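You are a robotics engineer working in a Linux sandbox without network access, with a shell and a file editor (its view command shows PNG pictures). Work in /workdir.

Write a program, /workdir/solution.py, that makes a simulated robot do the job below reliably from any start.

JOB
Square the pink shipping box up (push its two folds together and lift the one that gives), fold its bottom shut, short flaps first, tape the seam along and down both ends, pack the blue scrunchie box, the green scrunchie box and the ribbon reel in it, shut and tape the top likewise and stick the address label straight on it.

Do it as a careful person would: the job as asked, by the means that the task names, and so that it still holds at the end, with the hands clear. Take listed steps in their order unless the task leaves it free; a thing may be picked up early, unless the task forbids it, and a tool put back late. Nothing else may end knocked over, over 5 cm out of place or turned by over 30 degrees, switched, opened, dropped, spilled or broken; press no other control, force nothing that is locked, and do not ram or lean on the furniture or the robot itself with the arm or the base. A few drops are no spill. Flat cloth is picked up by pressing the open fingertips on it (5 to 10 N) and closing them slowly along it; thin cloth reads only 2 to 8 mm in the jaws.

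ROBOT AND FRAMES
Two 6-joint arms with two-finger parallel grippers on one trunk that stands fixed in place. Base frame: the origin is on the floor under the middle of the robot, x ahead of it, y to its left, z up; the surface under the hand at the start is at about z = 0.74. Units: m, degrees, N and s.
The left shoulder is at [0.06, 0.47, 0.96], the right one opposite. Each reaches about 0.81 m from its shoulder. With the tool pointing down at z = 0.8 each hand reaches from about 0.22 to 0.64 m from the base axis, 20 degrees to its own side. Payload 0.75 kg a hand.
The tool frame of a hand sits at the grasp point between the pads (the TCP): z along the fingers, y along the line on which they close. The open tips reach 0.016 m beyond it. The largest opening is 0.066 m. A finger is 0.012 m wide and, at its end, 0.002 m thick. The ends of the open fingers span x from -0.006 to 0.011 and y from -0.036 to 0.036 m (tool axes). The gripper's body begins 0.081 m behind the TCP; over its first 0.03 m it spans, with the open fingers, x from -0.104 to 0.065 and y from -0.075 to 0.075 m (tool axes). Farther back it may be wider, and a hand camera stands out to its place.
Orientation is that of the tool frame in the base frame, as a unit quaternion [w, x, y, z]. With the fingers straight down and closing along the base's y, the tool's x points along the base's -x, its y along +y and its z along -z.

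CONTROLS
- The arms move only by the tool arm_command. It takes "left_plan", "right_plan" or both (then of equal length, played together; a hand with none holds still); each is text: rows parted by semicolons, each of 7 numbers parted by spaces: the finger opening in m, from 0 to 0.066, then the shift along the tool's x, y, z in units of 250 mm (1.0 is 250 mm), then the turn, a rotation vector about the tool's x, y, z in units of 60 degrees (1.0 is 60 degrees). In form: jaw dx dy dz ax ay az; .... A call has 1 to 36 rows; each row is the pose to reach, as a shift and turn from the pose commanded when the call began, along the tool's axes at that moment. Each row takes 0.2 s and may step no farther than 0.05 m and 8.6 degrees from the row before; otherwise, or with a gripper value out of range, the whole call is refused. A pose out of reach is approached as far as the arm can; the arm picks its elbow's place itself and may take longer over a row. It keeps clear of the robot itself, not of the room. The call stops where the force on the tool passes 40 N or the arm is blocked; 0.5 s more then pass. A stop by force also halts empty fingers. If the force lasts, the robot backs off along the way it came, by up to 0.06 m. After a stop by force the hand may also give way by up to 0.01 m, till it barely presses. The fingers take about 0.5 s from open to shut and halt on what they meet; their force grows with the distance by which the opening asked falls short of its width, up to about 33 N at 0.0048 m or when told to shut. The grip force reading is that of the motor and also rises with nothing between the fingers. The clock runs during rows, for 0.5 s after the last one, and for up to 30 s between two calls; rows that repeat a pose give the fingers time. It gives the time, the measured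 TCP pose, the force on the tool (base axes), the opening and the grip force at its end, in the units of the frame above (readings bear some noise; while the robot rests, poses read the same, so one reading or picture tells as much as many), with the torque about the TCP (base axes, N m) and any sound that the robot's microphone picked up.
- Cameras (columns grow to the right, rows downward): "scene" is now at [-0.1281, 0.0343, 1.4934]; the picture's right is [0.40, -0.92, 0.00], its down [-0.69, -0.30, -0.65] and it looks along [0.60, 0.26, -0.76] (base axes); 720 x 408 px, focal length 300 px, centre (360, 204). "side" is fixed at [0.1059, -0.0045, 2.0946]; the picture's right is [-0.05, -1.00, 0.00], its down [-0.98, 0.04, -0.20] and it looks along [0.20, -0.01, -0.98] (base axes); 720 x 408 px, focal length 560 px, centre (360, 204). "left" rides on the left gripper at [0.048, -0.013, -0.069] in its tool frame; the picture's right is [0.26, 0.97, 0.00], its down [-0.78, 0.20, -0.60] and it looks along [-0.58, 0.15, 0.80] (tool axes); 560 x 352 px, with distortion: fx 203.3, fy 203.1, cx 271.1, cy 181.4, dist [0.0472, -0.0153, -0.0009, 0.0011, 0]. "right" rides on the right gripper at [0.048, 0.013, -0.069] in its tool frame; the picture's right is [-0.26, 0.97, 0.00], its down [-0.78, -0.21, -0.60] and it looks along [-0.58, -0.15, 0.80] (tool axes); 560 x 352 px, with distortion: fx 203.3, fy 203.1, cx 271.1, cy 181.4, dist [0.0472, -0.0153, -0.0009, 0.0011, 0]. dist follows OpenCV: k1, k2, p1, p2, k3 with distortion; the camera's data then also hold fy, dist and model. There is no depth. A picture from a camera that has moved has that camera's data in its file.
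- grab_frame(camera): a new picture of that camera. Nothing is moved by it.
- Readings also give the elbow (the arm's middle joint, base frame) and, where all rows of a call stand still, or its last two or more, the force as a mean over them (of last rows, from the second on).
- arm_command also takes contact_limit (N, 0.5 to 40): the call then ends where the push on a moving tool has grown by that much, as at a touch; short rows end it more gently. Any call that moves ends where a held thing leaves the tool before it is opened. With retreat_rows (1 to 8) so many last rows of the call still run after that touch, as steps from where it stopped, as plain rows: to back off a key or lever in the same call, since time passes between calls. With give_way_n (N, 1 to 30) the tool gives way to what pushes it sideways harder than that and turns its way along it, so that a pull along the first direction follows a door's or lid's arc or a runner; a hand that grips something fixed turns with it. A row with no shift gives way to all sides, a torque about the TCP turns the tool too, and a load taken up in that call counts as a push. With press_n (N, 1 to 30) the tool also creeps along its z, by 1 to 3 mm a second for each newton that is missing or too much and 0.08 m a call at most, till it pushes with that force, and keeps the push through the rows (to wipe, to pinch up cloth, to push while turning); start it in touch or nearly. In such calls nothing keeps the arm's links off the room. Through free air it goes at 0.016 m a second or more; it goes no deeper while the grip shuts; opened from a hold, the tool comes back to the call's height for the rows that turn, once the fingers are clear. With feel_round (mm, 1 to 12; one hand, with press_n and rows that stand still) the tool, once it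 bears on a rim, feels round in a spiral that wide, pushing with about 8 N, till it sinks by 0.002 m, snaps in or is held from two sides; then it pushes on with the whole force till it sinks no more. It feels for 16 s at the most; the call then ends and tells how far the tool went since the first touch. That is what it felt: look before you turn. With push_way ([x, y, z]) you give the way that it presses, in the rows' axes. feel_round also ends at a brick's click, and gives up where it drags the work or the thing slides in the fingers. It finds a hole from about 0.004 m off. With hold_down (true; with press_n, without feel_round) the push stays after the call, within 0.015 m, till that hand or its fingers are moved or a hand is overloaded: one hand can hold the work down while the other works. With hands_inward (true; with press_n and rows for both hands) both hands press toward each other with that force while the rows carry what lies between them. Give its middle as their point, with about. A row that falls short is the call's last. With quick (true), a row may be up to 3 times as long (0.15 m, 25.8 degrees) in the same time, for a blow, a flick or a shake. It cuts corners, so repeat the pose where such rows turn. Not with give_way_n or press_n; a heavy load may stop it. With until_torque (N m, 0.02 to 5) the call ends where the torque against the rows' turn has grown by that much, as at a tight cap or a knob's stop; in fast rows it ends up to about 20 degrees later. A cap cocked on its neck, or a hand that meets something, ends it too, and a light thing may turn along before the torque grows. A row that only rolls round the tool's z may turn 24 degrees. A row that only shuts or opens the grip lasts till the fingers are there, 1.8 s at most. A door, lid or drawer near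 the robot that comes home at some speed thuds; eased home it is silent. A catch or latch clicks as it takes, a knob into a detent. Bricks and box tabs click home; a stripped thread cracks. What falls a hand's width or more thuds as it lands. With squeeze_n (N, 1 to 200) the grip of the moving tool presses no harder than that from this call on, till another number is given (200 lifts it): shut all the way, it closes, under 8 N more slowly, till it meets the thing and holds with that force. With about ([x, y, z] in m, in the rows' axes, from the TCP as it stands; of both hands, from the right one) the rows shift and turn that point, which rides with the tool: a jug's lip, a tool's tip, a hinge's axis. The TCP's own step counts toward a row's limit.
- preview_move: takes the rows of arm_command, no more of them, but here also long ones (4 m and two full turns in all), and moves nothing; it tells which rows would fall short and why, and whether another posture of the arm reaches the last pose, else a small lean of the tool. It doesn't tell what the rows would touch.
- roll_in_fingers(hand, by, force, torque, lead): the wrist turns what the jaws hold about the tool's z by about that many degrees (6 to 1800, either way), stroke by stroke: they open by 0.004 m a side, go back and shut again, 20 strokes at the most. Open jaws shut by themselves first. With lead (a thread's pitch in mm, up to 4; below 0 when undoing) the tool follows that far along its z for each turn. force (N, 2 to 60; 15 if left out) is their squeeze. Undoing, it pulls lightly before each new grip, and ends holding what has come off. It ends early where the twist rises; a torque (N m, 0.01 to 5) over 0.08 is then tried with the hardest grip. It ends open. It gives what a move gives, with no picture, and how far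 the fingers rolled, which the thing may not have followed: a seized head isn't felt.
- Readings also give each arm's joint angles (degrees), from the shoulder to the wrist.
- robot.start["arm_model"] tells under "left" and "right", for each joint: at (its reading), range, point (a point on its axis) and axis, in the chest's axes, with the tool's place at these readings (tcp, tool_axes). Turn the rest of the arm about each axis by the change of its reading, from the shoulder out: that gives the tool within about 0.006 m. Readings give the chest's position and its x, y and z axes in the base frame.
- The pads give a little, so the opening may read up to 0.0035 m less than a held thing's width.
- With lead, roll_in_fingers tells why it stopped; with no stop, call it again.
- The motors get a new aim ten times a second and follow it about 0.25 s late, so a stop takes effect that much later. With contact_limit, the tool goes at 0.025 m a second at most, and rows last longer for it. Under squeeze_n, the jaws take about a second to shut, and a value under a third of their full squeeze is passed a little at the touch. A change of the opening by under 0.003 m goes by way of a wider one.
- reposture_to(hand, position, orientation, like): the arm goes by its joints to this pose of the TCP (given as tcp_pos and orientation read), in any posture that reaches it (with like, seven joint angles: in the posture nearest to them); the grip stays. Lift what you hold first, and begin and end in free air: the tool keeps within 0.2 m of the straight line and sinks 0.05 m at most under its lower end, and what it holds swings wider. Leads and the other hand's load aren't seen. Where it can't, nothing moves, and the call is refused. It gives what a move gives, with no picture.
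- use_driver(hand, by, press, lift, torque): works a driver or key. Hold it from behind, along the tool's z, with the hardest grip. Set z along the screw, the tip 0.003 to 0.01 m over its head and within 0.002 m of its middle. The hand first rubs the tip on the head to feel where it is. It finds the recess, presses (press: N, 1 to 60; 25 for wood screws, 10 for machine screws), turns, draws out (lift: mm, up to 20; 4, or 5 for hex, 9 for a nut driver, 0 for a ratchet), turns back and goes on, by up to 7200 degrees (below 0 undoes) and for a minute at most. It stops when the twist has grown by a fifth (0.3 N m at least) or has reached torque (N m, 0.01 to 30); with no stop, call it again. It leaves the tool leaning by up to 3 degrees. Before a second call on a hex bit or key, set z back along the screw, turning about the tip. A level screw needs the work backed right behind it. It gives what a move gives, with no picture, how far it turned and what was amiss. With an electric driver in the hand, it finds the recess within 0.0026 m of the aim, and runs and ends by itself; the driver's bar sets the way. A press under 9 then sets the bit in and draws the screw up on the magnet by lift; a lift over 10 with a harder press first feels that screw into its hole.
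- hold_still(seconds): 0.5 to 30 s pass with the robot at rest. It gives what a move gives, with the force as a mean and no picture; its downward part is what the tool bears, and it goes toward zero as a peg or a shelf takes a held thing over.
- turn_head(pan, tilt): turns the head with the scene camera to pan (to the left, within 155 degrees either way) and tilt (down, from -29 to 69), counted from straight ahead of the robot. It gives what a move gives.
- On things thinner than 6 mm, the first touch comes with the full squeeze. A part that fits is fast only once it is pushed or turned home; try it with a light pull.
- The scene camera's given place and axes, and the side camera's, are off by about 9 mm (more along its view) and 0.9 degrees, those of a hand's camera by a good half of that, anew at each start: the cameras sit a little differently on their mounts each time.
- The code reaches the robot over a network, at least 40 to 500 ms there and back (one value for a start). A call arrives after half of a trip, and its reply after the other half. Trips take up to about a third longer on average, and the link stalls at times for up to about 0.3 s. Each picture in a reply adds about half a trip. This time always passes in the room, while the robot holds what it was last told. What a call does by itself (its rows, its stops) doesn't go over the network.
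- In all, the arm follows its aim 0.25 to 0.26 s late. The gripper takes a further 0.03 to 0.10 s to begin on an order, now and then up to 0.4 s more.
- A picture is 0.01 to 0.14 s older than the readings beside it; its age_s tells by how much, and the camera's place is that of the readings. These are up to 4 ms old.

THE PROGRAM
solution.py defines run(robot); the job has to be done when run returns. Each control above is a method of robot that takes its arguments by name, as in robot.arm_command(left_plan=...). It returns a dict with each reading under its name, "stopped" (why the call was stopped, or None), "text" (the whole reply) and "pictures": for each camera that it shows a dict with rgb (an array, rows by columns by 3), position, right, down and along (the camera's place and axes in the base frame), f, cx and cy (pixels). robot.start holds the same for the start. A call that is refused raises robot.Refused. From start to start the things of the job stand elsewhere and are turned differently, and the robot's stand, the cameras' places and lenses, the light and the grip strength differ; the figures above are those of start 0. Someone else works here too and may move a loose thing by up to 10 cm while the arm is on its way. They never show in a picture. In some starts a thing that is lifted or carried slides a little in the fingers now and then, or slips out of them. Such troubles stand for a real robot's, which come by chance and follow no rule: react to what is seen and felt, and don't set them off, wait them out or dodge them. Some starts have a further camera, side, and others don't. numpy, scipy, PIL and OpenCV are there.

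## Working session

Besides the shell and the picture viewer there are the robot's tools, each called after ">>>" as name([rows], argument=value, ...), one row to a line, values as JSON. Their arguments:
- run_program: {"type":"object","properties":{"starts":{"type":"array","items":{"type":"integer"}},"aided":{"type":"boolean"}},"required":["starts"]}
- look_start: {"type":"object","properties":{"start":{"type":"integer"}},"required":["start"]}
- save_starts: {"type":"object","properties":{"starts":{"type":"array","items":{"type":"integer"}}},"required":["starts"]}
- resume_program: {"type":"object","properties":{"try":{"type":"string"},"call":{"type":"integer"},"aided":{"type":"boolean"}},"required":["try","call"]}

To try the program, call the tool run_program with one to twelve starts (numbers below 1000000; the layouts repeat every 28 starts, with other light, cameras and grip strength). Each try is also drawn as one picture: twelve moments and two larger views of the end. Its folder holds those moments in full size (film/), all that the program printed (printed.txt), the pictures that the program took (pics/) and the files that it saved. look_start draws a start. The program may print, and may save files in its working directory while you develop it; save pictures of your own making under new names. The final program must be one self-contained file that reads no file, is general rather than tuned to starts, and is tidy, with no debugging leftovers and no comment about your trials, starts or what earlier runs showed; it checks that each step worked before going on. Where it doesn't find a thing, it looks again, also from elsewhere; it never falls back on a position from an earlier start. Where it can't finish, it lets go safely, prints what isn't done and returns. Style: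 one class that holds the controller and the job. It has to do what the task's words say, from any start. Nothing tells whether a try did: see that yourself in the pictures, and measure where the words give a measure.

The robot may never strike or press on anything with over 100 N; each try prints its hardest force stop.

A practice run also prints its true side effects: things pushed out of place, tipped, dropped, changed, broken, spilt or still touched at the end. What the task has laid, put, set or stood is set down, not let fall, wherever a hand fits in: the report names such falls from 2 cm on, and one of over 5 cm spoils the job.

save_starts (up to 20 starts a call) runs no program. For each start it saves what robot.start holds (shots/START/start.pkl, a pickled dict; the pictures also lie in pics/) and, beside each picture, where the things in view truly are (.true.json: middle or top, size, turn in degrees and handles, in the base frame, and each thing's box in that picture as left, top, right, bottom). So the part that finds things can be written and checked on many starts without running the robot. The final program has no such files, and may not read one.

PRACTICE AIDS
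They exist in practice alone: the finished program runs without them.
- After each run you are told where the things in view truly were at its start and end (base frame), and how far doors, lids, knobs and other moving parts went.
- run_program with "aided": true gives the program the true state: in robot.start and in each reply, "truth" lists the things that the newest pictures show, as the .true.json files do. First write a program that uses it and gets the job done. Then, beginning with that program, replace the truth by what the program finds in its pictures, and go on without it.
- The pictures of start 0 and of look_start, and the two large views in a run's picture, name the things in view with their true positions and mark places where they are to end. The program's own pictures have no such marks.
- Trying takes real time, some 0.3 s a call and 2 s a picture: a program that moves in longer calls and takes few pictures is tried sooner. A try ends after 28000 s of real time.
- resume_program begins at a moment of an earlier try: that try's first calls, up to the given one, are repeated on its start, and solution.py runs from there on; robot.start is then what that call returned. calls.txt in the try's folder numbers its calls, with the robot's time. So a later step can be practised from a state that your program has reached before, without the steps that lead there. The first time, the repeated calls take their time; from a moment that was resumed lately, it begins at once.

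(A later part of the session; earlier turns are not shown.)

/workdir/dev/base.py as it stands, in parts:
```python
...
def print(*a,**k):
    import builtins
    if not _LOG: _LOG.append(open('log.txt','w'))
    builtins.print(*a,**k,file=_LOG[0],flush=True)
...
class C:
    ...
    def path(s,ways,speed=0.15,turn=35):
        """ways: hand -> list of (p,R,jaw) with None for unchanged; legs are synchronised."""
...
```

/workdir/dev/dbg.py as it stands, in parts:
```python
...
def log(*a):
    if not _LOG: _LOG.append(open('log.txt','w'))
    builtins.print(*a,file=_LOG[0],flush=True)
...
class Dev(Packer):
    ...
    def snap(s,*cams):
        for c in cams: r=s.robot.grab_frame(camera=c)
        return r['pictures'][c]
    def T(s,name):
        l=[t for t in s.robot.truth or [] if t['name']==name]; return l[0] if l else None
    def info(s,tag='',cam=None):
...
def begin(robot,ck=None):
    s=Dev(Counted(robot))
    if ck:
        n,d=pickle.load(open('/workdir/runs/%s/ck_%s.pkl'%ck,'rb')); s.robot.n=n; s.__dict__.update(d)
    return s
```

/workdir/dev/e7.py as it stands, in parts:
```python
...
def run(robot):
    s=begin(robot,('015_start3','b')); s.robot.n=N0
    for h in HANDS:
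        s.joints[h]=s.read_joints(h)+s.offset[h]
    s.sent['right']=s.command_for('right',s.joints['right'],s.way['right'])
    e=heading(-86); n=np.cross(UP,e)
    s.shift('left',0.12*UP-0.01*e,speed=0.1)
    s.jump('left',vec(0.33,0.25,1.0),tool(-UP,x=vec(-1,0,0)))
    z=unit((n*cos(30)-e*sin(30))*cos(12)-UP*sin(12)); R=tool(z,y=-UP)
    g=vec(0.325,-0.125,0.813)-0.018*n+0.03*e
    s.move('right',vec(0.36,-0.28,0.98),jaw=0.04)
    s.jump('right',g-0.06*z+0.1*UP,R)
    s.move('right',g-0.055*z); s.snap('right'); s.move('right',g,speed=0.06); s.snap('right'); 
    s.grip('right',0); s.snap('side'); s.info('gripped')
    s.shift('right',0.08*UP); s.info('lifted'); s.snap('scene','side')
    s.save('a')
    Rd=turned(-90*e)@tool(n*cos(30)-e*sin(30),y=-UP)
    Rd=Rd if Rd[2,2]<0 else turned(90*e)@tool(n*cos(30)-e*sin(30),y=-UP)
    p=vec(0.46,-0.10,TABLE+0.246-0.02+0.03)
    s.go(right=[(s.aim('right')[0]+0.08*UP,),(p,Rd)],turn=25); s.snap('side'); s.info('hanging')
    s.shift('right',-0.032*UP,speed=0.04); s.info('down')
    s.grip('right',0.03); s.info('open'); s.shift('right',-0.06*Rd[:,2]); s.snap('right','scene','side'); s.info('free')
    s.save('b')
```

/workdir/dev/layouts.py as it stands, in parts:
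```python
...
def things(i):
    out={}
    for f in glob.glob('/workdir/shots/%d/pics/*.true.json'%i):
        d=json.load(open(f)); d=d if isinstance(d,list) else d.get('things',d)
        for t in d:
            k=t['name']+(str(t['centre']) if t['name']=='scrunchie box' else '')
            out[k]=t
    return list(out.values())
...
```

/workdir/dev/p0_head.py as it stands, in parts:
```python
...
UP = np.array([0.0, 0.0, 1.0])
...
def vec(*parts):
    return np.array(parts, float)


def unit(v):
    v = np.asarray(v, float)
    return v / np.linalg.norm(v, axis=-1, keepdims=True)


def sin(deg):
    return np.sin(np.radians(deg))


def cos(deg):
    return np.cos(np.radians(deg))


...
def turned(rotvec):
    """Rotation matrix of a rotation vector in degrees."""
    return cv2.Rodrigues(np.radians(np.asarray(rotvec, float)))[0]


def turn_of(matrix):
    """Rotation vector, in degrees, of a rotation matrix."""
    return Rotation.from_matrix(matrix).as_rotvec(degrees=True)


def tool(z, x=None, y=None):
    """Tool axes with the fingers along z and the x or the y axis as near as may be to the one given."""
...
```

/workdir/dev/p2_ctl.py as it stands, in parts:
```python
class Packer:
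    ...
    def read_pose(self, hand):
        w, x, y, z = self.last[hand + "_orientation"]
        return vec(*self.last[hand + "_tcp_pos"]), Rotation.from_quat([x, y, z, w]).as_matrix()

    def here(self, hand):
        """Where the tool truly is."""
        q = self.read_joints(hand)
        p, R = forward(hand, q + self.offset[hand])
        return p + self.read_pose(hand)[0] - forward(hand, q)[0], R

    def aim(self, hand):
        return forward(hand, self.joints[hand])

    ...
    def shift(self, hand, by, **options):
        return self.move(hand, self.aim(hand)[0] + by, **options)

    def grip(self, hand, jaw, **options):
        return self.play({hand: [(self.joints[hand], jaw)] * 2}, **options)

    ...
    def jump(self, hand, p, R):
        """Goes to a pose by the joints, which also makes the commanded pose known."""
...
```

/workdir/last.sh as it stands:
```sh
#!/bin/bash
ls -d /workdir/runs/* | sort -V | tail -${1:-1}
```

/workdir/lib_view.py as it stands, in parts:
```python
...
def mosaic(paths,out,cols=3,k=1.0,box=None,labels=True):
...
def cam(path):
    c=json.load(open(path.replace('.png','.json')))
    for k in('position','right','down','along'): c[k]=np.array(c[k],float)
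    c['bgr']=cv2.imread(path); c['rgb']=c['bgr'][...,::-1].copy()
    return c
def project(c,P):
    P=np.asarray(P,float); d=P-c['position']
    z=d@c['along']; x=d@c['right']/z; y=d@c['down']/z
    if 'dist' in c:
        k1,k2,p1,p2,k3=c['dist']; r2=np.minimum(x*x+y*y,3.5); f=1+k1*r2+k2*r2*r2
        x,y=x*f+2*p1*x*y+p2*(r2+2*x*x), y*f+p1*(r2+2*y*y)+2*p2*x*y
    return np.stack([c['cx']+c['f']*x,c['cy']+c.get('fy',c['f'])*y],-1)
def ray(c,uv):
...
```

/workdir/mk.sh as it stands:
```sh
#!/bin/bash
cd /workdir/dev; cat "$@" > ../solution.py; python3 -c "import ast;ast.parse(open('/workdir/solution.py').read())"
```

View /workdir/tmp/a.png

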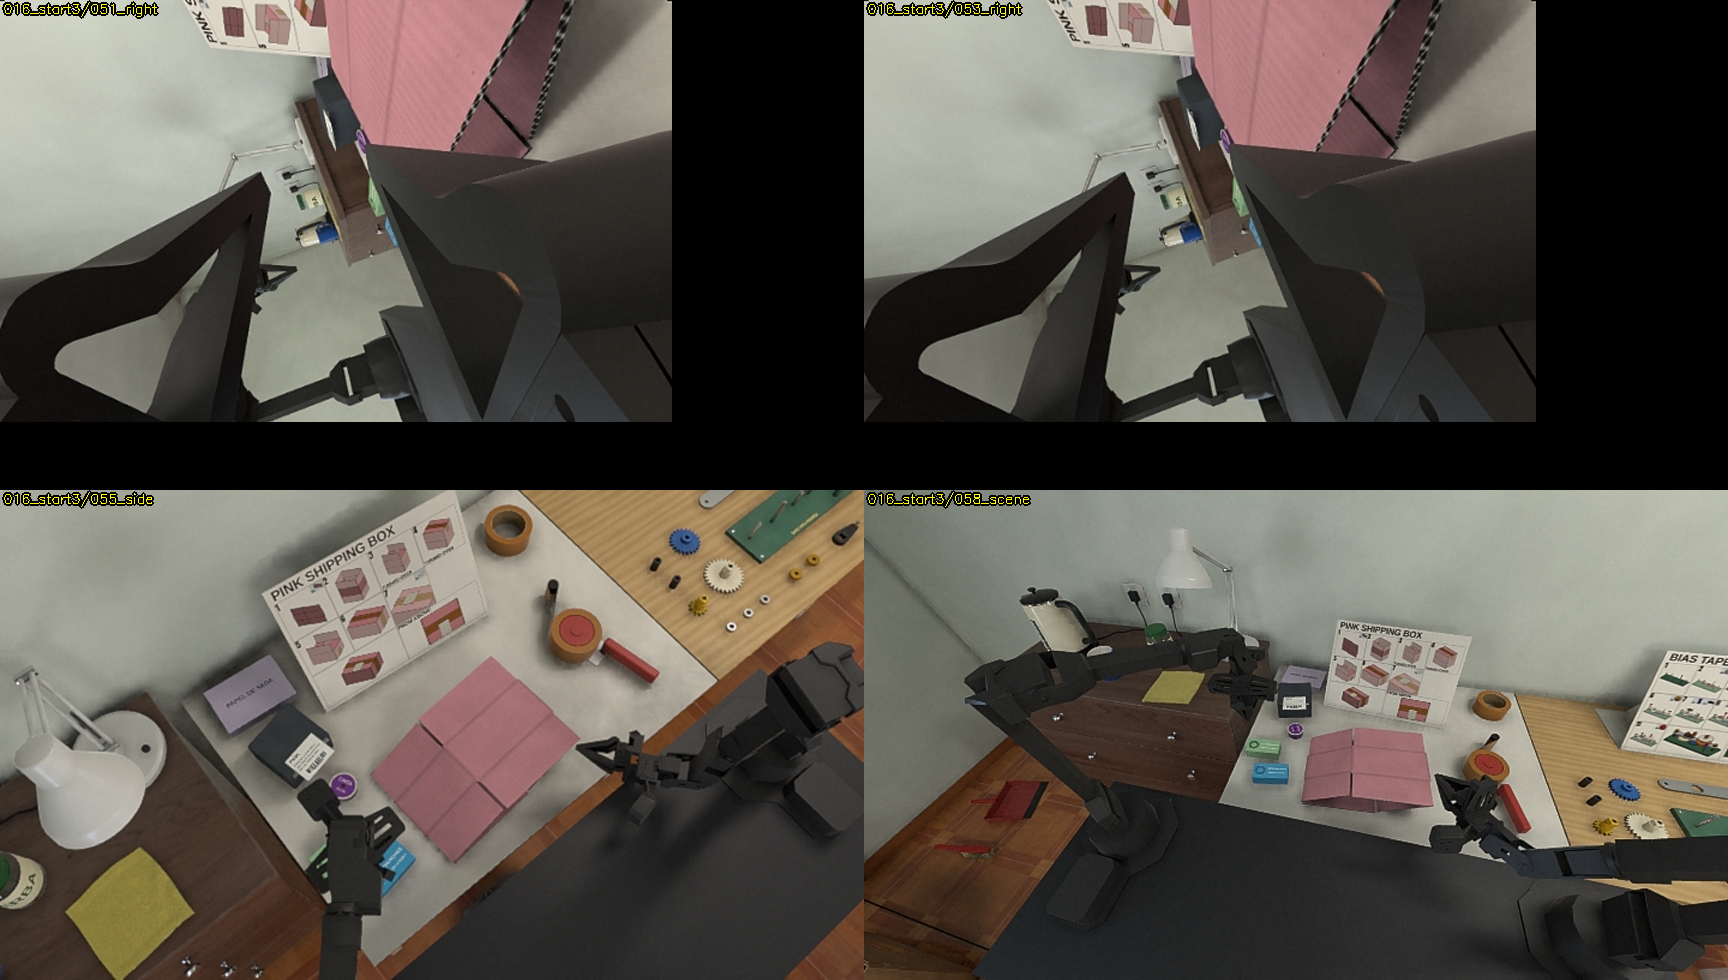

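```bash
cd /workdir; python3 -c "
from lib_view import *
R='runs/016_start3/pics/'
a=cam(R+'058_scene.png'); b=cam(R+'055_side.png')
def plane(c,p,q):
    n=np.cross(ray(c,p),ray(c,q)); return n,n@c['position']
n1,d1=plane(a,(313,262.5),(571.7,310)); n2,d2=plane(b,(333,371),(617,158))
for y in(-.3,0,.2): print(np.linalg.solve(np.array([n1,n2,[0,1,0]]),[d1,d2,y]))
for x in (0.17,0.19,0.2): print(x,[ (d1-n1[0]*x-n1[1]*y)/n1[2] for y in(-.3,.2)],[ (d2-n2[0]*x-n2[1]*y)/n2[2] for y in(-.3,.2)])
print(json.load(open(R+'053_right.json'))['position'])
import pickle
s=pickle.load(open('shots/3/start.pkl','rb')); print(s.keys()); print(s['text'][:1500])
"
```

```text
[ 0.19206867 -0.3         0.84354261]
[0.21324538 0.         0.77448778]
[0.22736319 0.2        0.72845122]
0.17 [np.float64(0.8909691370981261), np.float64(0.851727211388624)] [np.float64(1.1091942979053968), np.float64(1.4189608483163325)]
0.19 [np.float64(0.8479882685220871), np.float64(0.8087463428125851)] [np.float64(0.8684442262240867), np.float64(1.1782107766350223)]
0.2 [np.float64(0.8264978342340675), np.float64(0.7872559085245654)] [np.float64(0.7480691903834312), np.float64(1.057835740794367)]
[0.2224, -0.2548, 0.8941]
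dict_keys(['stopped', 'text', 't', 'left_tcp_pos', 'left_orientation', 'left_wrist_force', 'left_torque', 'left_gripper_width', 'left_grip_force', 'left_joint angles', 'left_elbow', 'right_tcp_pos', 'right_orientation', 'right_wrist_force', 'right_torque', 'right_gripper_width', 'right_grip_force', 'right_joint angles', 'right_elbow', 'chest position', 'chest axes', 'head pan, tilt', 'pictures', 'arm_model'])
t: 0.0
left_tcp_pos: [0.3654, 0.2915, 1.0571]
left_orientation: [-0.004, 0.001, 1.0, 0.002]
left_wrist_force: [0.4, 0.1, -0.3]
left_torque: [0.0, 0.02, 0.0]
left_gripper_width: 0.066
left_grip_force: 0.0
left_joint angles: [30.3, -0.8, 0.0, 91.5, 0.0, 89.8, 30.1]
left_elbow: [0.1079, 0.4423, 1.2608]
right_tcp_pos: [0.2891, -0.0207, 1.0639]
right_orientation: [-0.004, -0.001, 1.0, -0.006]
right_wrist_force: [0.1, -1.0, -0.3]
right_torque: [0.01, 0.0, -0.01]
right_gripper_width: 0.066
right_grip_force: 0.1
right_joint angles: [63.0, 35.3, 0.0, 36.6, 0.1, 108.9, 62.8]
right_elbow: [0.161, -0.2721, 1.1701]
chest position: [-0.0, -0.0, 0.96]
chest axes: [[1.0, 0.0, 0.0], [0.0, 1.0, 0.0], [0.0, 0.0, 1.0]]
head pan, tilt: [13.2, 49.6]
```

```bash
cd /workdir/dev; cat > e8.py <<'EOF'
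def run(robot):
    s=begin(robot,('016_start3','b'))
    def pv(hand,poses):
        p0,R0=s.sent[hand]
        rows='; '.join(' '.join('%.4f'%x for x in(0.0,*(R0.T@(p-p0)/0.25),*(turn_of(R0.T@R)/60))) for p,R in poses)
        r=s.robot.preview_move(**{hand+'_plan':rows})
        return r['text'][:330].replace('\n',' | ')
    D=tool(-UP,x=vec(-1,0,0))
    s.jump('right',vec(0.3,-0.15,1.0),D)
    for x in(0.10,0.18,0.20,0.21,0.22,0.23,0.25,0.27):
        log('down x',x,pv('right',[(vec(x,-0.15,0.95),D)]+[(vec(x,-0.15,0.76),D)]))
    D2=tool(-UP,x=vec(1,0,0))
    H=tool(vec(1,0.3,0),x=UP)
    s.jump('right',vec(0.33,-0.1,1.0),H)
    for x in(0.30,0.35,0.4,0.45,0.5):
        log('horiz cam up x',x,pv('right',[(vec(x,-0.1,1.0),H)]+[(vec(x,-0.1,0.76),H)]))
    H=tool(vec(1,0.3,0),y=-UP)
    s.jump('right',vec(0.33,-0.1,1.0),H)
    for x in(0.30,0.35,0.4,0.45,0.5):
        log('horiz y vert x',x,pv('right',[(vec(x,-0.1,1.0),H)]+[(vec(x,-0.1,0.76),H)]))
    s.jump('right',vec(0.45,-0.2,0.98),tool(vec(0,1,-0.3),x=-UP))
    s.jump('left',vec(0.5,0.12,0.95),tool(vec(-0.5,-0.3,-1),x=vec(1,0,0)))
    s.snap('left','right','side')
EOF
../mk.sh p0_head.py p2_ctl.py dbg.py e8.py
```

```text
(no output)
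```

>>> resume_program(try="016_start3", call=54, aided=true)

```text
start 3: the program crashed; ended at 94 s after 22 calls; force stops 0; side effects: none; picture: runs/017_start3/film.png
truly, at the start (base frame, m): pink shipping box middle [0.402, 0.024, 0.742], turned -85.0 degrees; scrunchie box middle [0.341, 0.204, 0.757], turned -80.0 degrees; pink shipping box inside top [0.36, 0.02, 0.818], turned -85.0 degrees; scrunchie box middle [0.426, 0.267, 0.757], turned -85.0 degrees; ribbon reel middle [0.524, 0.184, 0.753], turned -153.0 degrees; address label middle [0.596, 0.204, 0.816], turned -77.0 degrees; pink shipping box left bottom flap middle [0.317, 0.047, 0.748], turned to 0.0 degrees (shut 90.0, open 0.0); pink shipping box front bottom flap middle [0.316, 0.017, 0.742], turned to 0.0 degrees (shut 90.0, open 0.0); pink shipping box back bottom flap middle [0.328, -0.133, 0.751], turned to 0.0 degrees (shut 90.0, open 0.0); pink shipping box left wall middle [0.399, 0.054, 0.748], turned to 2.0 degrees (shut 90.0, open 0.0); pink shipping box back wall middle [0.414, -0.126, 0.751], turned to 178.0 degrees (shut 90.0, open 0.0); pink shipping box left top flap middle [0.481, 0.06, 0.748], turned to 0.0 degrees (shut 90.0, open 0.0); pink shipping box front top flap middle [0.488, 0.031, 0.742], turned to 0.0 degrees (shut 90.0, open 0.0); pink shipping box back top flap middle [0.5, -0.119, 0.751], turned to 0.0 degrees (shut 90.0, open 0.0); label feeder middle [0.647, 0.216, 0.777], turned -77.0 degrees; yellow rag middle [0.543, 0.608, 0.863], its own corners [[0.454, 0.68, 0.863], [0.472, 0.523, 0.863], [0.628, 0.538, 0.866], [0.611, 0.694, 0.863]], 100% lying open
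truly, at the end (base frame, m): pink shipping box middle [0.401, 0.015, 0.742], turned -86.0 degrees; scrunchie box middle [0.338, 0.217, 0.757], turned -80.0 degrees; pink shipping box inside top [0.359, 0.012, 0.818], turned -86.0 degrees; scrunchie box middle [0.426, 0.267, 0.757], turned -85.0 degrees; ribbon reel middle [0.524, 0.184, 0.753], turned -153.0 degrees; address label middle [0.596, 0.204, 0.816], turned -77.0 degrees; pink shipping box back wall middle [0.411, -0.119, 0.813], turned to 153.2 degrees (shut 90.0, open 0.0); pink shipping box back top flap middle [0.497, -0.112, 0.813], turned to 0.0 degrees (shut 90.0, open 0.0); pink shipping box back bottom flap middle [0.325, -0.125, 0.813], turned to 0.0 degrees (shut 90.0, open 0.0); pink shipping box right bottom flap middle [0.331, -0.164, 0.776], turned to -0.0 degrees (shut 90.0, open 0.0); red tape gun middle [0.446, -0.415, 0.769], turned 11.0 degrees; pink shipping box left bottom flap middle [0.315, 0.047, 0.779], turned to 0.0 degrees (shut 90.0, open 0.0); pink shipping box left wall middle [0.398, 0.054, 0.779], turned to 26.8 degrees (shut 90.0, open 0.0); pink shipping box front top flap middle [0.487, 0.021, 0.742], turned to 0.2 degrees (shut 90.0, open 0.0); pink shipping box left top flap middle [0.48, 0.06, 0.779], turned to 0.0 degrees (shut 90.0, open 0.0); pink shipping box front bottom flap middle [0.314, 0.008, 0.742], turned to 0.0 degrees (shut 90.0, open 0.0)
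truly, parts that move: pink shipping box left bottom flap turns from 90 (shut) to 0 (open) degrees: 0 at the start, 0 to 0 on the way, 0 at the end; pink shipping box front bottom flap turns from 90 (shut) to 0 (open) degrees: 0 at the start, 0 to 0 on the way, 0 at the end; pink shipping box back bottom flap turns from 90 (shut) to 0 (open) degrees: 0 at the start, 0 to 0 on the way, 0 at the end; pink shipping box left wall turns from 90 (shut) to 0 (open) degrees: 2 at the start, 2 to 26.8 on the way, 26.8 at the end; pink shipping box back wall turns from 90 (shut) to 0 (open) degrees: 178 at the start, 153.2 to 178 on the way, 153.2 at the end; pink shipping box left top flap turns from 90 (shut) to 0 (open) degrees: 0 at the start, 0 to 0 on the way, 0 at the end; pink shipping box front top flap turns from 90 (shut) to 0 (open) degrees: 0 at the start, 0 to 0.2 on the way, 0.2 at the end; pink shipping box back top flap turns from 90 (shut) to 0 (open) degrees: 0 at the start, 0 to 0 on the way, 0 at the end
Traceback (most recent call last):
  File "solution.py", line 367, in run
    s.jump('left',vec(0.5,0.12,0.95),tool(vec(-0.5,-0.3,-1),x=vec(1,0,0)))
    ~~~~~~^^^^^^^^^^^^^^^^^^^^^^^^^^^^^^^^^^^^^^^^^^^^^^^^^^^^^^^^^^^^^^^^
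  File "solution.py", line 284, in jump
    q = self.reach(hand, p, R)
  File "solution.py", line 196, in reach
    raise Failed(f"the {hand} hand cannot reach {np.round(p, 3)}")
<run_path>.Failed: the left hand cannot reach [0.5  0.12 0.95]
```

```bash
cd /workdir; cat $(./last.sh)/log.txt | cut -c1-420; ls $(./last.sh)/pics/*.png
```

```text
down x 0.1 right hand would fall short: row 2 (row 2: the arm would meet the robot's body; short by 0.095 m and 0.0 degrees; no clear posture reaches the last pose from here)
down x 0.18 right hand would fall short: row 2 (row 2: the arm would meet the robot's body; short by 0.095 m and 0.0 degrees; no clear posture reaches the last pose from here)
down x 0.2 right hand would fall short: row 2 (row 2: the arm would meet the robot's body; short by 0.037 m and 0.0 degrees; no clear posture reaches the last pose from here; it does with the tool turned by [0.0, 15.0, 0.0] degrees about the base axes)
down x 0.21 right hand would fall short: row 2 (row 2: the arm would meet the robot's body; short by 0.007 m and 0.0 degrees; no clear posture reaches the last pose from here; it does with the tool turned by [0.0, 15.0, 0.0] degrees about the base axes)
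down x 0.22 right hand would fall short: row 2 (row 2: the arm would meet the robot's body; short by 0.007 m and 0.0 degrees; no clear posture reaches the last pose from here; it does with the tool turned by [-11.0, 11.0, 0.0] degrees about the base axes)
down x 0.23 right hand would fall short: row 2 (row 2: the arm would meet the robot's body; short by 0.009 m and 0.0 degrees; no clear posture reaches the last pose from here; it does with the tool turned by [-11.0, 11.0, 0.0] degrees about the base axes)
down x 0.25 every row is in reach
down x 0.27 every row is in reach
horiz cam up x 0.3 right hand would fall short: row 2 (row 2: the arm would meet the robot's body; short by 0.182 m and 0.0 degrees; no clear posture reaches the last pose from here)
horiz cam up x 0.35 right hand would fall short: row 2 (row 2: the arm would meet the robot's body; short by 0.102 m and 0.0 degrees; no clear posture reaches the last pose from here; it does with the tool turned by [0.0, 0.0, 30.0] degrees about the base axes)
horiz cam up x 0.4 every row is in reach
horiz cam up x 0.45 every row is in reach
horiz cam up x 0.5 every row is in reach
horiz y vert x 0.3 right hand would fall short: row 2 (row 2: the arm would meet the robot's body; short by 0.115 m and 0.0 degrees; no clear posture reaches the last pose from here)
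horiz y vert x 0.35 right hand would fall short: row 2 (row 2: the arm would meet the robot's body; short by 0.102 m and 0.0 degrees; no clear posture reaches the last pose from here; it does with the tool turned by [-9.0, 29.0, 0.0] degrees about the base axes)
horiz y vert x 0.4 every row is in reach
horiz y vert x 0.45 every row is in reach
horiz y vert x 0.5 every row is in reach
/workdir/runs/017_start3/pics/071_side.png
```

```bash
cd /workdir/dev
python3 - <<'EOF'
s=open('e7.py').read()
s=s.replace("z=unit((n*cos(30)-e*sin(30))*cos(12)-UP*sin(12)); R=tool(z,y=-UP)","z=unit((n*cos(40)-e*sin(40))*cos(28)-UP*sin(28)); R=tool(z,y=UP)")
s=s.replace("g=vec(0.325,-0.125,0.813)-0.018*n+0.03*e","g=vec(0.325,-0.125,0.813)-0.015*n+0.0*e+0.006*UP")
s=s.replace("jaw=0.04","jaw=0.055")
i=s.index("    Rd=turned(-90*e)"); j=s.index("    p=vec(0.46")
s=s[:i]+"    Rd=tool(-UP*cos(35)-e*sin(35),y=n)\n"+s[j:]
s=s.replace("s.shift('right',0.08*UP); s.info('lifted')","s.shift('right',0.10*UP); s.info('lifted')")
s=s.replace("s.aim('right')[0]+0.08*UP","s.aim('right')[0]+0.06*UP")
open('e7.py','w').write(s)
EOF
../mk.sh p0_head.py p2_ctl.py dbg.py e7.py
```

```text
(no output)
```

>>> resume_program(try="015_start3", call=33, aided=true)

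```text
start 3: the program ran to its end; ended at 74 s after 21 calls; force stops 0; side effects: none; picture: runs/018_start3/film.png
truly, at the start (base frame, m): pink shipping box middle [0.402, 0.024, 0.742], turned -85.0 degrees; scrunchie box middle [0.341, 0.204, 0.757], turned -80.0 degrees; pink shipping box inside top [0.36, 0.02, 0.818], turned -85.0 degrees; scrunchie box middle [0.426, 0.267, 0.757], turned -85.0 degrees; ribbon reel middle [0.524, 0.184, 0.753], turned -153.0 degrees; address label middle [0.596, 0.204, 0.816], turned -77.0 degrees; pink shipping box left bottom flap middle [0.317, 0.047, 0.748], turned to 0.0 degrees (shut 90.0, open 0.0); pink shipping box front bottom flap middle [0.316, 0.017, 0.742], turned to 0.0 degrees (shut 90.0, open 0.0); pink shipping box back bottom flap middle [0.328, -0.133, 0.751], turned to 0.0 degrees (shut 90.0, open 0.0); pink shipping box left wall middle [0.399, 0.054, 0.748], turned to 2.0 degrees (shut 90.0, open 0.0); pink shipping box back wall middle [0.414, -0.126, 0.751], turned to 178.0 degrees (shut 90.0, open 0.0); pink shipping box left top flap middle [0.481, 0.06, 0.748], turned to 0.0 degrees (shut 90.0, open 0.0); pink shipping box front top flap middle [0.488, 0.031, 0.742], turned to 0.0 degrees (shut 90.0, open 0.0); pink shipping box back top flap middle [0.5, -0.119, 0.751], turned to 0.0 degrees (shut 90.0, open 0.0); label feeder middle [0.647, 0.216, 0.777], turned -77.0 degrees; yellow rag middle [0.543, 0.608, 0.863], its own corners [[0.454, 0.68, 0.863], [0.472, 0.523, 0.863], [0.628, 0.538, 0.866], [0.611, 0.694, 0.863]], 100% lying open
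truly, at the end (base frame, m): pink shipping box middle [0.406, 0.021, 0.742], turned -86.0 degrees; scrunchie box middle [0.338, 0.217, 0.757], turned -80.0 degrees; pink shipping box inside top [0.364, 0.019, 0.818], turned -86.0 degrees; scrunchie box middle [0.426, 0.267, 0.757], turned -85.0 degrees; ribbon reel middle [0.524, 0.184, 0.753], turned -153.0 degrees; address label middle [0.596, 0.204, 0.816], turned -77.0 degrees; pink shipping box back bottom flap middle [0.33, -0.123, 0.801], turned to 1.1 degrees (shut 90.0, open 0.0); pink shipping box back wall middle [0.416, -0.117, 0.802], turned to 157.9 degrees (shut 90.0, open 0.0); pink shipping box right bottom flap middle [0.336, -0.159, 0.77], turned to -0.0 degrees (shut 90.0, open 0.0); pink shipping box back top flap middle [0.502, -0.111, 0.802], turned to 0.0 degrees (shut 90.0, open 0.0); pink shipping box left bottom flap middle [0.321, 0.052, 0.774], turned to 0.0 degrees (shut 90.0, open 0.0); pink shipping box front bottom flap middle [0.32, 0.016, 0.742], turned to 0.0 degrees (shut 90.0, open 0.0); pink shipping box left wall middle [0.404, 0.058, 0.774], turned to 22.1 degrees (shut 90.0, open 0.0); pink shipping box left top flap middle [0.486, 0.063, 0.774], turned to 0.0 degrees (shut 90.0, open 0.0); pink shipping box front top flap middle [0.492, 0.027, 0.742], turned to 0.2 degrees (shut 90.0, open 0.0); red tape gun middle [0.446, -0.415, 0.769], turned 11.0 degrees
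truly, parts that move: pink shipping box left bottom flap turns from 90 (shut) to 0 (open) degrees: 0 at the start, 0 to 0 on the way, 0 at the end; pink shipping box front bottom flap turns from 90 (shut) to 0 (open) degrees: 0 at the start, 0 to 0 on the way, 0 at the end; pink shipping box back bottom flap turns from 90 (shut) to 0 (open) degrees: 0 at the start, 0 to 1.1 on the way, 1.1 at the end; pink shipping box left wall turns from 90 (shut) to 0 (open) degrees: 2 at the start, 2 to 26.8 on the way, 22.1 at the end; pink shipping box back wall turns from 90 (shut) to 0 (open) degrees: 178 at the start, 153.2 to 178 on the way, 157.9 at the end; pink shipping box left top flap turns from 90 (shut) to 0 (open) degrees: 0 at the start, 0 to 0 on the way, 0 at the end; pink shipping box front top flap turns from 90 (shut) to 0 (open) degrees: 0 at the start, 0 to 0.2 on the way, 0.2 at the end; pink shipping box back top flap turns from 90 (shut) to 0 (open) degrees: 0 at the start, 0 to 0 on the way, 0 at the end
```

```bash
cd /workdir; cat $(./last.sh)/log.txt | cut -c1-420; python3 -c "
from lib_view import *
import sys
R='$(./last.sh)/pics/'
f=sorted(glob.glob(R+'*.png'))[1:]
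mosaic([x for x in f if 'side' not in x][:6],'tmp/a.png',3,0.9)
"
```

```text
   >> right hand out of reach, approached as far as the arm can: row 4 (row 4: the arm would meet the robot's body; short by 0.021 m and 1.0 degrees)
    gripped BOX [0.406 0.021 0.742] yaw -86.0 tilt 0 red tape gun [0.446, -0.415, 0.769] yaw 11.0 tilt 0 Bb=1.1 Ft=0.2 Lw=22.1
    lifted BOX [0.406 0.021 0.742] yaw -86.0 tilt 0 red tape gun [0.446, -0.415, 0.769] yaw 11.0 tilt 0 Bb=1.1 Ft=0.2 Lw=22.1
== checkpoint a call 46
   >> right hand out of reach, approached as far as the arm can: row 4 (row 4: joint 6 at its end (1 is at the shoulder); short by 0.007 m and 3.0 degrees)
    hanging BOX [0.406 0.021 0.742] yaw -86.0 tilt 0 red tape gun [0.446, -0.415, 0.769] yaw 11.0 tilt 0 Bb=1.1 Ft=0.2 Lw=22.1
    down BOX [0.406 0.021 0.742] yaw -86.0 tilt 0 red tape gun [0.446, -0.415, 0.769] yaw 11.0 tilt 0 Bb=1.1 Ft=0.2 Lw=22.1
    open BOX [0.406 0.021 0.742] yaw -86.0 tilt 0 red tape gun [0.446, -0.415, 0.769] yaw 11.0 tilt 0 Bb=1.1 Ft=0.2 Lw=22.1
   >> right hand out of reach, approached as far as the arm can: row 3 (row 3: joint 6 at its end (1 is at the shoulder); short by 0.02 m and 0.0 degrees)
    free BOX [0.406 0.021 0.742] yaw -86.0 tilt 0 red tape gun [0.446, -0.415, 0.769] yaw 11.0 tilt 0 Bb=1.1 Ft=0.2 Lw=22.1
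== checkpoint b call 54
```

View /workdir/tmp/a.png

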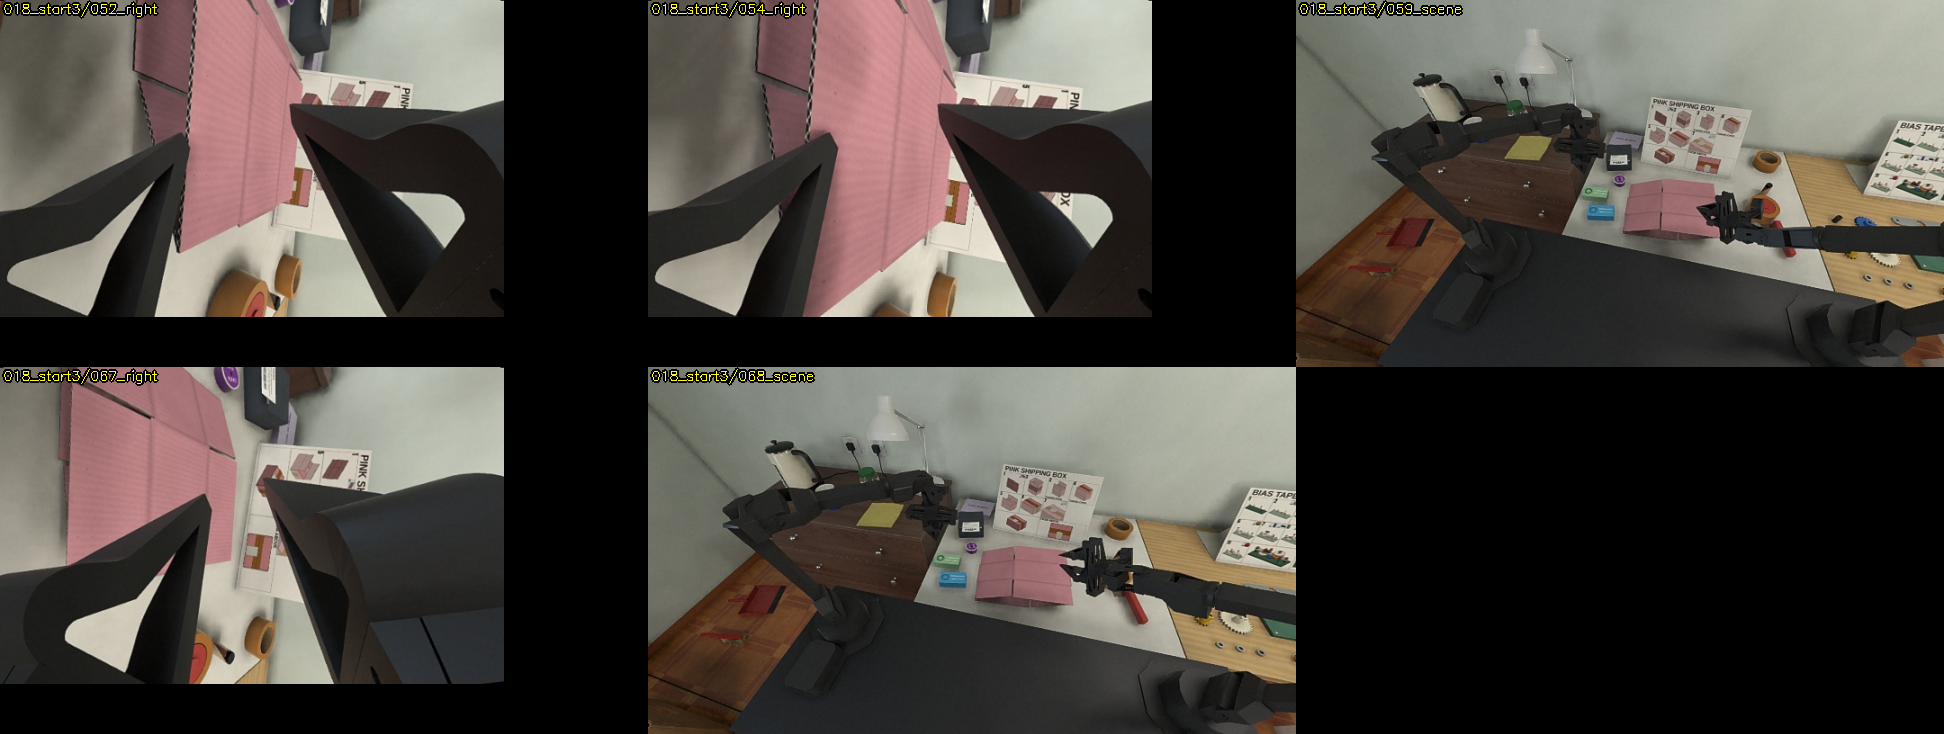

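```bash
cd /workdir/dev; cat > e8.py <<'EOF'
def run(robot):
    s=begin(robot,('016_start3','b'))
    out=[]
    # left camera looks along -y, roughly level
    camdir=unit(vec(-0.58,0.15,0.80))
    RL=tool(vec(0.15,-0.6,-0.75),x=vec(0,0.3,-1))
    s.jump('left',vec(0.36,0.13,1.0),RL)
    for name,R,jaw in(('side_y',tool(-UP,x=vec(-1,0,0)),0.066),('side_y0',tool(-UP,x=vec(-1,0,0)),0.0),('side_-x',tool(-UP,x=vec(0,-1,0)),0.066),('side_-x0',tool(-UP,x=vec(0,-1,0)),0.0),('tip',tool(vec(0.1,1,-0.1),x=-UP),0.03)):
        s.jump('right',vec(0.36,-0.09,0.97 if name!='tip' else 1.03),R); s.grip('right',jaw)
        pic=s.snap('left')
        out.append((name,pic,s.here('right'),s.here('left'),s.read_pose('left')))
    pickle.dump(out,open('hand.pkl','wb'))
EOF
../mk.sh p0_head.py p2_ctl.py dbg.py e8.py
```

```text
(no output)
```

>>> resume_program(try="016_start3", call=54)

```text
start 3: the program ran to its end; ended at 97 s after 16 calls; force stops 0; side effects: none; picture: runs/019_start3/film.png
truly, at the start (base frame, m): pink shipping box middle [0.402, 0.024, 0.742], turned -85.0 degrees; scrunchie box middle [0.341, 0.204, 0.757], turned -80.0 degrees; pink shipping box inside top [0.36, 0.02, 0.818], turned -85.0 degrees; scrunchie box middle [0.426, 0.267, 0.757], turned -85.0 degrees; ribbon reel middle [0.524, 0.184, 0.753], turned -153.0 degrees; address label middle [0.596, 0.204, 0.816], turned -77.0 degrees; pink shipping box left bottom flap middle [0.317, 0.047, 0.748], turned to 0.0 degrees (shut 90.0, open 0.0); pink shipping box front bottom flap middle [0.316, 0.017, 0.742], turned to 0.0 degrees (shut 90.0, open 0.0); pink shipping box back bottom flap middle [0.328, -0.133, 0.751], turned to 0.0 degrees (shut 90.0, open 0.0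); pink shipping box left wall middle [0.399, 0.054, 0.748], turned to 2.0 degrees (shut 90.0, open 0.0); pink shipping box back wall middle [0.414, -0.126, 0.751], turned to 178.0 degrees (shut 90.0, open 0.0); pink shipping box left top flap middle [0.481, 0.06, 0.748], turned to 0.0 degrees (shut 90.0, open 0.0); pink shipping box front top flap middle [0.488, 0.031, 0.742], turned to 0.0 degrees (shut 90.0, open 0.0); pink shipping box back top flap middle [0.5, -0.119, 0.751], turned to 0.0 degrees (shut 90.0, open 0.0); label feeder middle [0.647, 0.216, 0.777], turned -77.0 degrees; yellow rag middle [0.543, 0.608, 0.863], its own corners [[0.454, 0.68, 0.863], [0.472, 0.523, 0.863], [0.628, 0.538, 0.866], [0.611, 0.694, 0.863]], 100% lying open
truly, at the end (base frame, m): scrunchie box middle [0.338, 0.217, 0.757], turned -80.0 degrees; pink shipping box inside top [0.359, 0.012, 0.818], turned -86.0 degrees; scrunchie box middle [0.426, 0.267, 0.757], turned -85.0 degrees; ribbon reel middle [0.524, 0.184, 0.753], turned -153.0 degrees; address label middle [0.596, 0.204, 0.816], turned -77.0 degrees; pink shipping box back bottom flap middle [0.325, -0.125, 0.813], turned to 0.0 degrees (shut 90.0, open 0.0); pink shipping box back wall middle [0.411, -0.119, 0.813], turned to 153.2 degrees (shut 90.0, open 0.0); pink shipping box left wall middle [0.398, 0.054, 0.779], turned to 26.8 degrees (shut 90.0, open 0.0); pink shipping box left bottom flap middle [0.315, 0.047, 0.779], turned to 0.0 degrees (shut 90.0, open 0.0); pink shipping box left top flap middle [0.48, 0.06, 0.779], turned to 0.0 degrees (shut 90.0, open 0.0); pink shipping box back top flap middle [0.497, -0.112, 0.813], turned to 0.0 degrees (shut 90.0, open 0.0); pink shipping box right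 bottom flap middle [0.331, -0.164, 0.776], turned to -0.0 degrees (shut 90.0, open 0.0); pink shipping box front bottom flap middle [0.314, 0.008, 0.742], turned to 0.0 degrees (shut 90.0, open 0.0); pink shipping box front top flap middle [0.487, 0.021, 0.742], turned to 0.2 degrees (shut 90.0, open 0.0); label feeder middle [0.647, 0.216, 0.777], turned -77.0 degrees; red tape gun middle [0.446, -0.415, 0.769], turned 11.0 degrees
truly, parts that move: pink shipping box left bottom flap turns from 90 (shut) to 0 (open) degrees: 0 at the start, 0 to 0 on the way, 0 at the end; pink shipping box front bottom flap turns from 90 (shut) to 0 (open) degrees: 0 at the start, 0 to 0 on the way, 0 at the end; pink shipping box back bottom flap turns from 90 (shut) to 0 (open) degrees: 0 at the start, 0 to 0 on the way, 0 at the end; pink shipping box left wall turns from 90 (shut) to 0 (open) degrees: 2 at the start, 2 to 26.8 on the way, 26.8 at the end; pink shipping box back wall turns from 90 (shut) to 0 (open) degrees: 178 at the start, 153.2 to 178 on the way, 153.2 at the end; pink shipping box left top flap turns from 90 (shut) to 0 (open) degrees: 0 at the start, 0 to 0 on the way, 0 at the end; pink shipping box front top flap turns from 90 (shut) to 0 (open) degrees: 0 at the start, 0 to 0.2 on the way, 0.2 at the end; pink shipping box back top flap turns from 90 (shut) to 0 (open) degrees: 0 at the start, 0 to 0 on the way, 0 at the end
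```

```bash
cd /workdir; cat $(./last.sh)/log.txt | cut -c1-420; cat > dev/handview.py <<'EOF'
import sys; sys.path.insert(0,'/workdir')
from lib_view import *
out=pickle.load(open(sys.argv[1]+'/hand.pkl','rb')); ims=[]
for name,pic,(p,R),(pl,Rl),(pr,Rr) in out:
    c=dict(pic); D=Rl@Rr.T
    m=Rr.T@(np.array(c['position'])-pr)+np.array([-4.6,1.5,12.1])*1e-3
    c['position']=pl+Rl@m
    for k in('right','down','along'): c[k]=D@np.array(c[k])
    bgr=(255*(c['rgb'][...,::-1]/255.)**0.55).astype(np.uint8)
    a=np.arange(-0.15,0.15,0.0007); b=np.arange(-0.24,0.04,0.0007) if name!='tip' else np.arange(-0.14,0.14,0.0007)
    A,B=np.meshgrid(a,b)
    if name.startswith('side_y'): P=A[...,None]*R[:,0]+B[...,None]*R[:,2]
    elif name=='tip': P=A[...,None]*R[:,0]+B[...,None]*R[:,1]-0.085*R[:,2]
    else: P=A[...,None]*R[:,1]+B[...,None]*R[:,2]
    uv=project(c,p+P).astype(np.float32); im=cv2.remap(bgr,uv[...,0],uv[...,1],cv2.INTER_CUBIC)
    o=im.copy()
    for v in np.arange(-0.24,0.15,0.02):
        i=int((v-a[0])/0.0007); j=int((v-b[0])/0.0007)
        cv2.line(o,(i,0),(i,999),(0,255,255)); cv2.line(o,(0,j),(999,j),(0,255,255))
        cv2.putText(im,'%d'%round(v*100),(i-6,10),0,0.33,(255,0,0)); cv2.putText(im,'%d'%round(v*100),(0,j+3),0,0.33,(255,0,0))
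    im=cv2.addWeighted(im,0.8,o,0.2,0); cv2.putText(im,name+' cam '+str(np.round(R.T@(c['position']-p),2)),(20,25),0,0.45,(0,0,255)); ims.append(im[:400])
ims.append(ims[0]*0)
cv2.imwrite('/workdir/tmp/a.png',np.vstack([np.hstack(ims[:3]),np.hstack(ims[3:])]))
EOF
python3 dev/handview.py $(./last.sh)
```

```text
cat: /workdir/runs/019_start3/log.txt: No such file or directory
```

View /workdir/tmp/a.png

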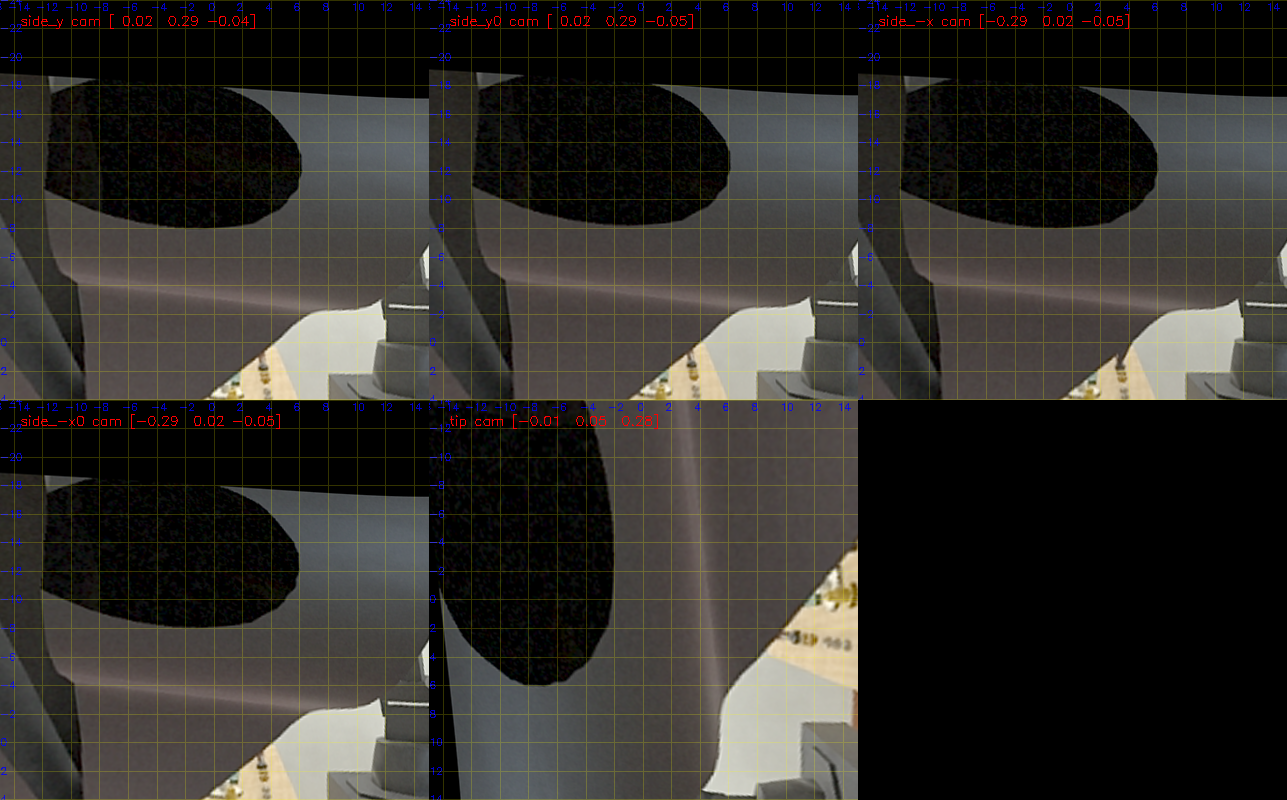

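```bash
cd /workdir/dev; python3 - <<'EOF'
s=open('e8.py').read()
s=s.replace("RL=tool(vec(0.15,-0.6,-0.75),x=vec(0,0.3,-1))","RL=tool(vec(0.0,-1,-0.35),x=vec(0,0.3,-1))")
s=s.replace("s.jump('left',vec(0.36,0.13,1.0),RL)","s.grip('left',0.066); s.jump('left',vec(0.36,0.10,1.03),RL)")
s=s.replace("0.97 if name","0.95 if name")
open('e8.py','w').write(s)
EOF
../mk.sh p0_head.py p2_ctl.py dbg.py e8.py
```

```text
(no output)
```

>>> resume_program(try="016_start3", call=54)

```text
start 3: the program ran to its end; ended at 100 s after 17 calls; force stops 0; side effects: none; picture: runs/020_start3/film.png
truly, at the start (base frame, m): pink shipping box middle [0.402, 0.024, 0.742], turned -85.0 degrees; scrunchie box middle [0.341, 0.204, 0.757], turned -80.0 degrees; pink shipping box inside top [0.36, 0.02, 0.818], turned -85.0 degrees; scrunchie box middle [0.426, 0.267, 0.757], turned -85.0 degrees; ribbon reel middle [0.524, 0.184, 0.753], turned -153.0 degrees; address label middle [0.596, 0.204, 0.816], turned -77.0 degrees; pink shipping box left bottom flap middle [0.317, 0.047, 0.748], turned to 0.0 degrees (shut 90.0, open 0.0); pink shipping box front bottom flap middle [0.316, 0.017, 0.742], turned to 0.0 degrees (shut 90.0, open 0.0); pink shipping box back bottom flap middle [0.328, -0.133, 0.751], turned to 0.0 degrees (shut 90.0, open 0.0); pink shipping box left wall middle [0.399, 0.054, 0.748], turned to 2.0 degrees (shut 90.0, open 0.0); pink shipping box back wall middle [0.414, -0.126, 0.751], turned to 178.0 degrees (shut 90.0, open 0.0); pink shipping box left top flap middle [0.481, 0.06, 0.748], turned to 0.0 degrees (shut 90.0, open 0.0); pink shipping box front top flap middle [0.488, 0.031, 0.742], turned to 0.0 degrees (shut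 90.0, open 0.0); pink shipping box back top flap middle [0.5, -0.119, 0.751], turned to 0.0 degrees (shut 90.0, open 0.0); label feeder middle [0.647, 0.216, 0.777], turned -77.0 degrees; yellow rag middle [0.543, 0.608, 0.863], its own corners [[0.454, 0.68, 0.863], [0.472, 0.523, 0.863], [0.628, 0.538, 0.866], [0.611, 0.694, 0.863]], 100% lying open
truly, at the end (base frame, m): scrunchie box middle [0.338, 0.217, 0.757], turned -80.0 degrees; pink shipping box inside top [0.359, 0.012, 0.818], turned -86.0 degrees; scrunchie box middle [0.426, 0.267, 0.757], turned -85.0 degrees; ribbon reel middle [0.524, 0.184, 0.753], turned -153.0 degrees; address label middle [0.596, 0.204, 0.816], turned -77.0 degrees; pink shipping box back bottom flap middle [0.325, -0.125, 0.813], turned to 0.0 degrees (shut 90.0, open 0.0); pink shipping box back wall middle [0.411, -0.119, 0.813], turned to 153.2 degrees (shut 90.0, open 0.0); pink shipping box left wall middle [0.398, 0.054, 0.779], turned to 26.8 degrees (shut 90.0, open 0.0); pink shipping box left bottom flap middle [0.315, 0.047, 0.779], turned to 0.0 degrees (shut 90.0, open 0.0); pink shipping box back top flap middle [0.497, -0.112, 0.813], turned to 0.0 degrees (shut 90.0, open 0.0); pink shipping box right bottom flap middle [0.331, -0.164, 0.776], turned to -0.0 degrees (shut 90.0, open 0.0); pink shipping box left top flap middle [0.48, 0.06, 0.779], turned to 0.0 degrees (shut 90.0, open 0.0); pink shipping box front bottom flap middle [0.314, 0.008, 0.742], turned to 0.0 degrees (shut 90.0, open 0.0); pink shipping box front top flap middle [0.487, 0.021, 0.742], turned to 0.2 degrees (shut 90.0, open 0.0); label feeder middle [0.647, 0.216, 0.777], turned -77.0 degrees; red tape gun middle [0.446, -0.415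, 0.769], turned 11.0 degrees
truly, parts that move: pink shipping box left bottom flap turns from 90 (shut) to 0 (open) degrees: 0 at the start, 0 to 0 on the way, 0 at the end; pink shipping box front bottom flap turns from 90 (shut) to 0 (open) degrees: 0 at the start, 0 to 0 on the way, 0 at the end; pink shipping box back bottom flap turns from 90 (shut) to 0 (open) degrees: 0 at the start, 0 to 0 on the way, 0 at the end; pink shipping box left wall turns from 90 (shut) to 0 (open) degrees: 2 at the start, 2 to 26.8 on the way, 26.8 at the end; pink shipping box back wall turns from 90 (shut) to 0 (open) degrees: 178 at the start, 153.2 to 178 on the way, 153.2 at the end; pink shipping box left top flap turns from 90 (shut) to 0 (open) degrees: 0 at the start, 0 to 0 on the way, 0 at the end; pink shipping box front top flap turns from 90 (shut) to 0 (open) degrees: 0 at the start, 0 to 0.2 on the way, 0.2 at the end; pink shipping box back top flap turns from 90 (shut) to 0 (open) degrees: 0 at the start, 0 to 0 on the way, 0 at the end
```

```bash
cd /workdir; python3 dev/handview.py $(./last.sh)
```

```text
(no output)
```

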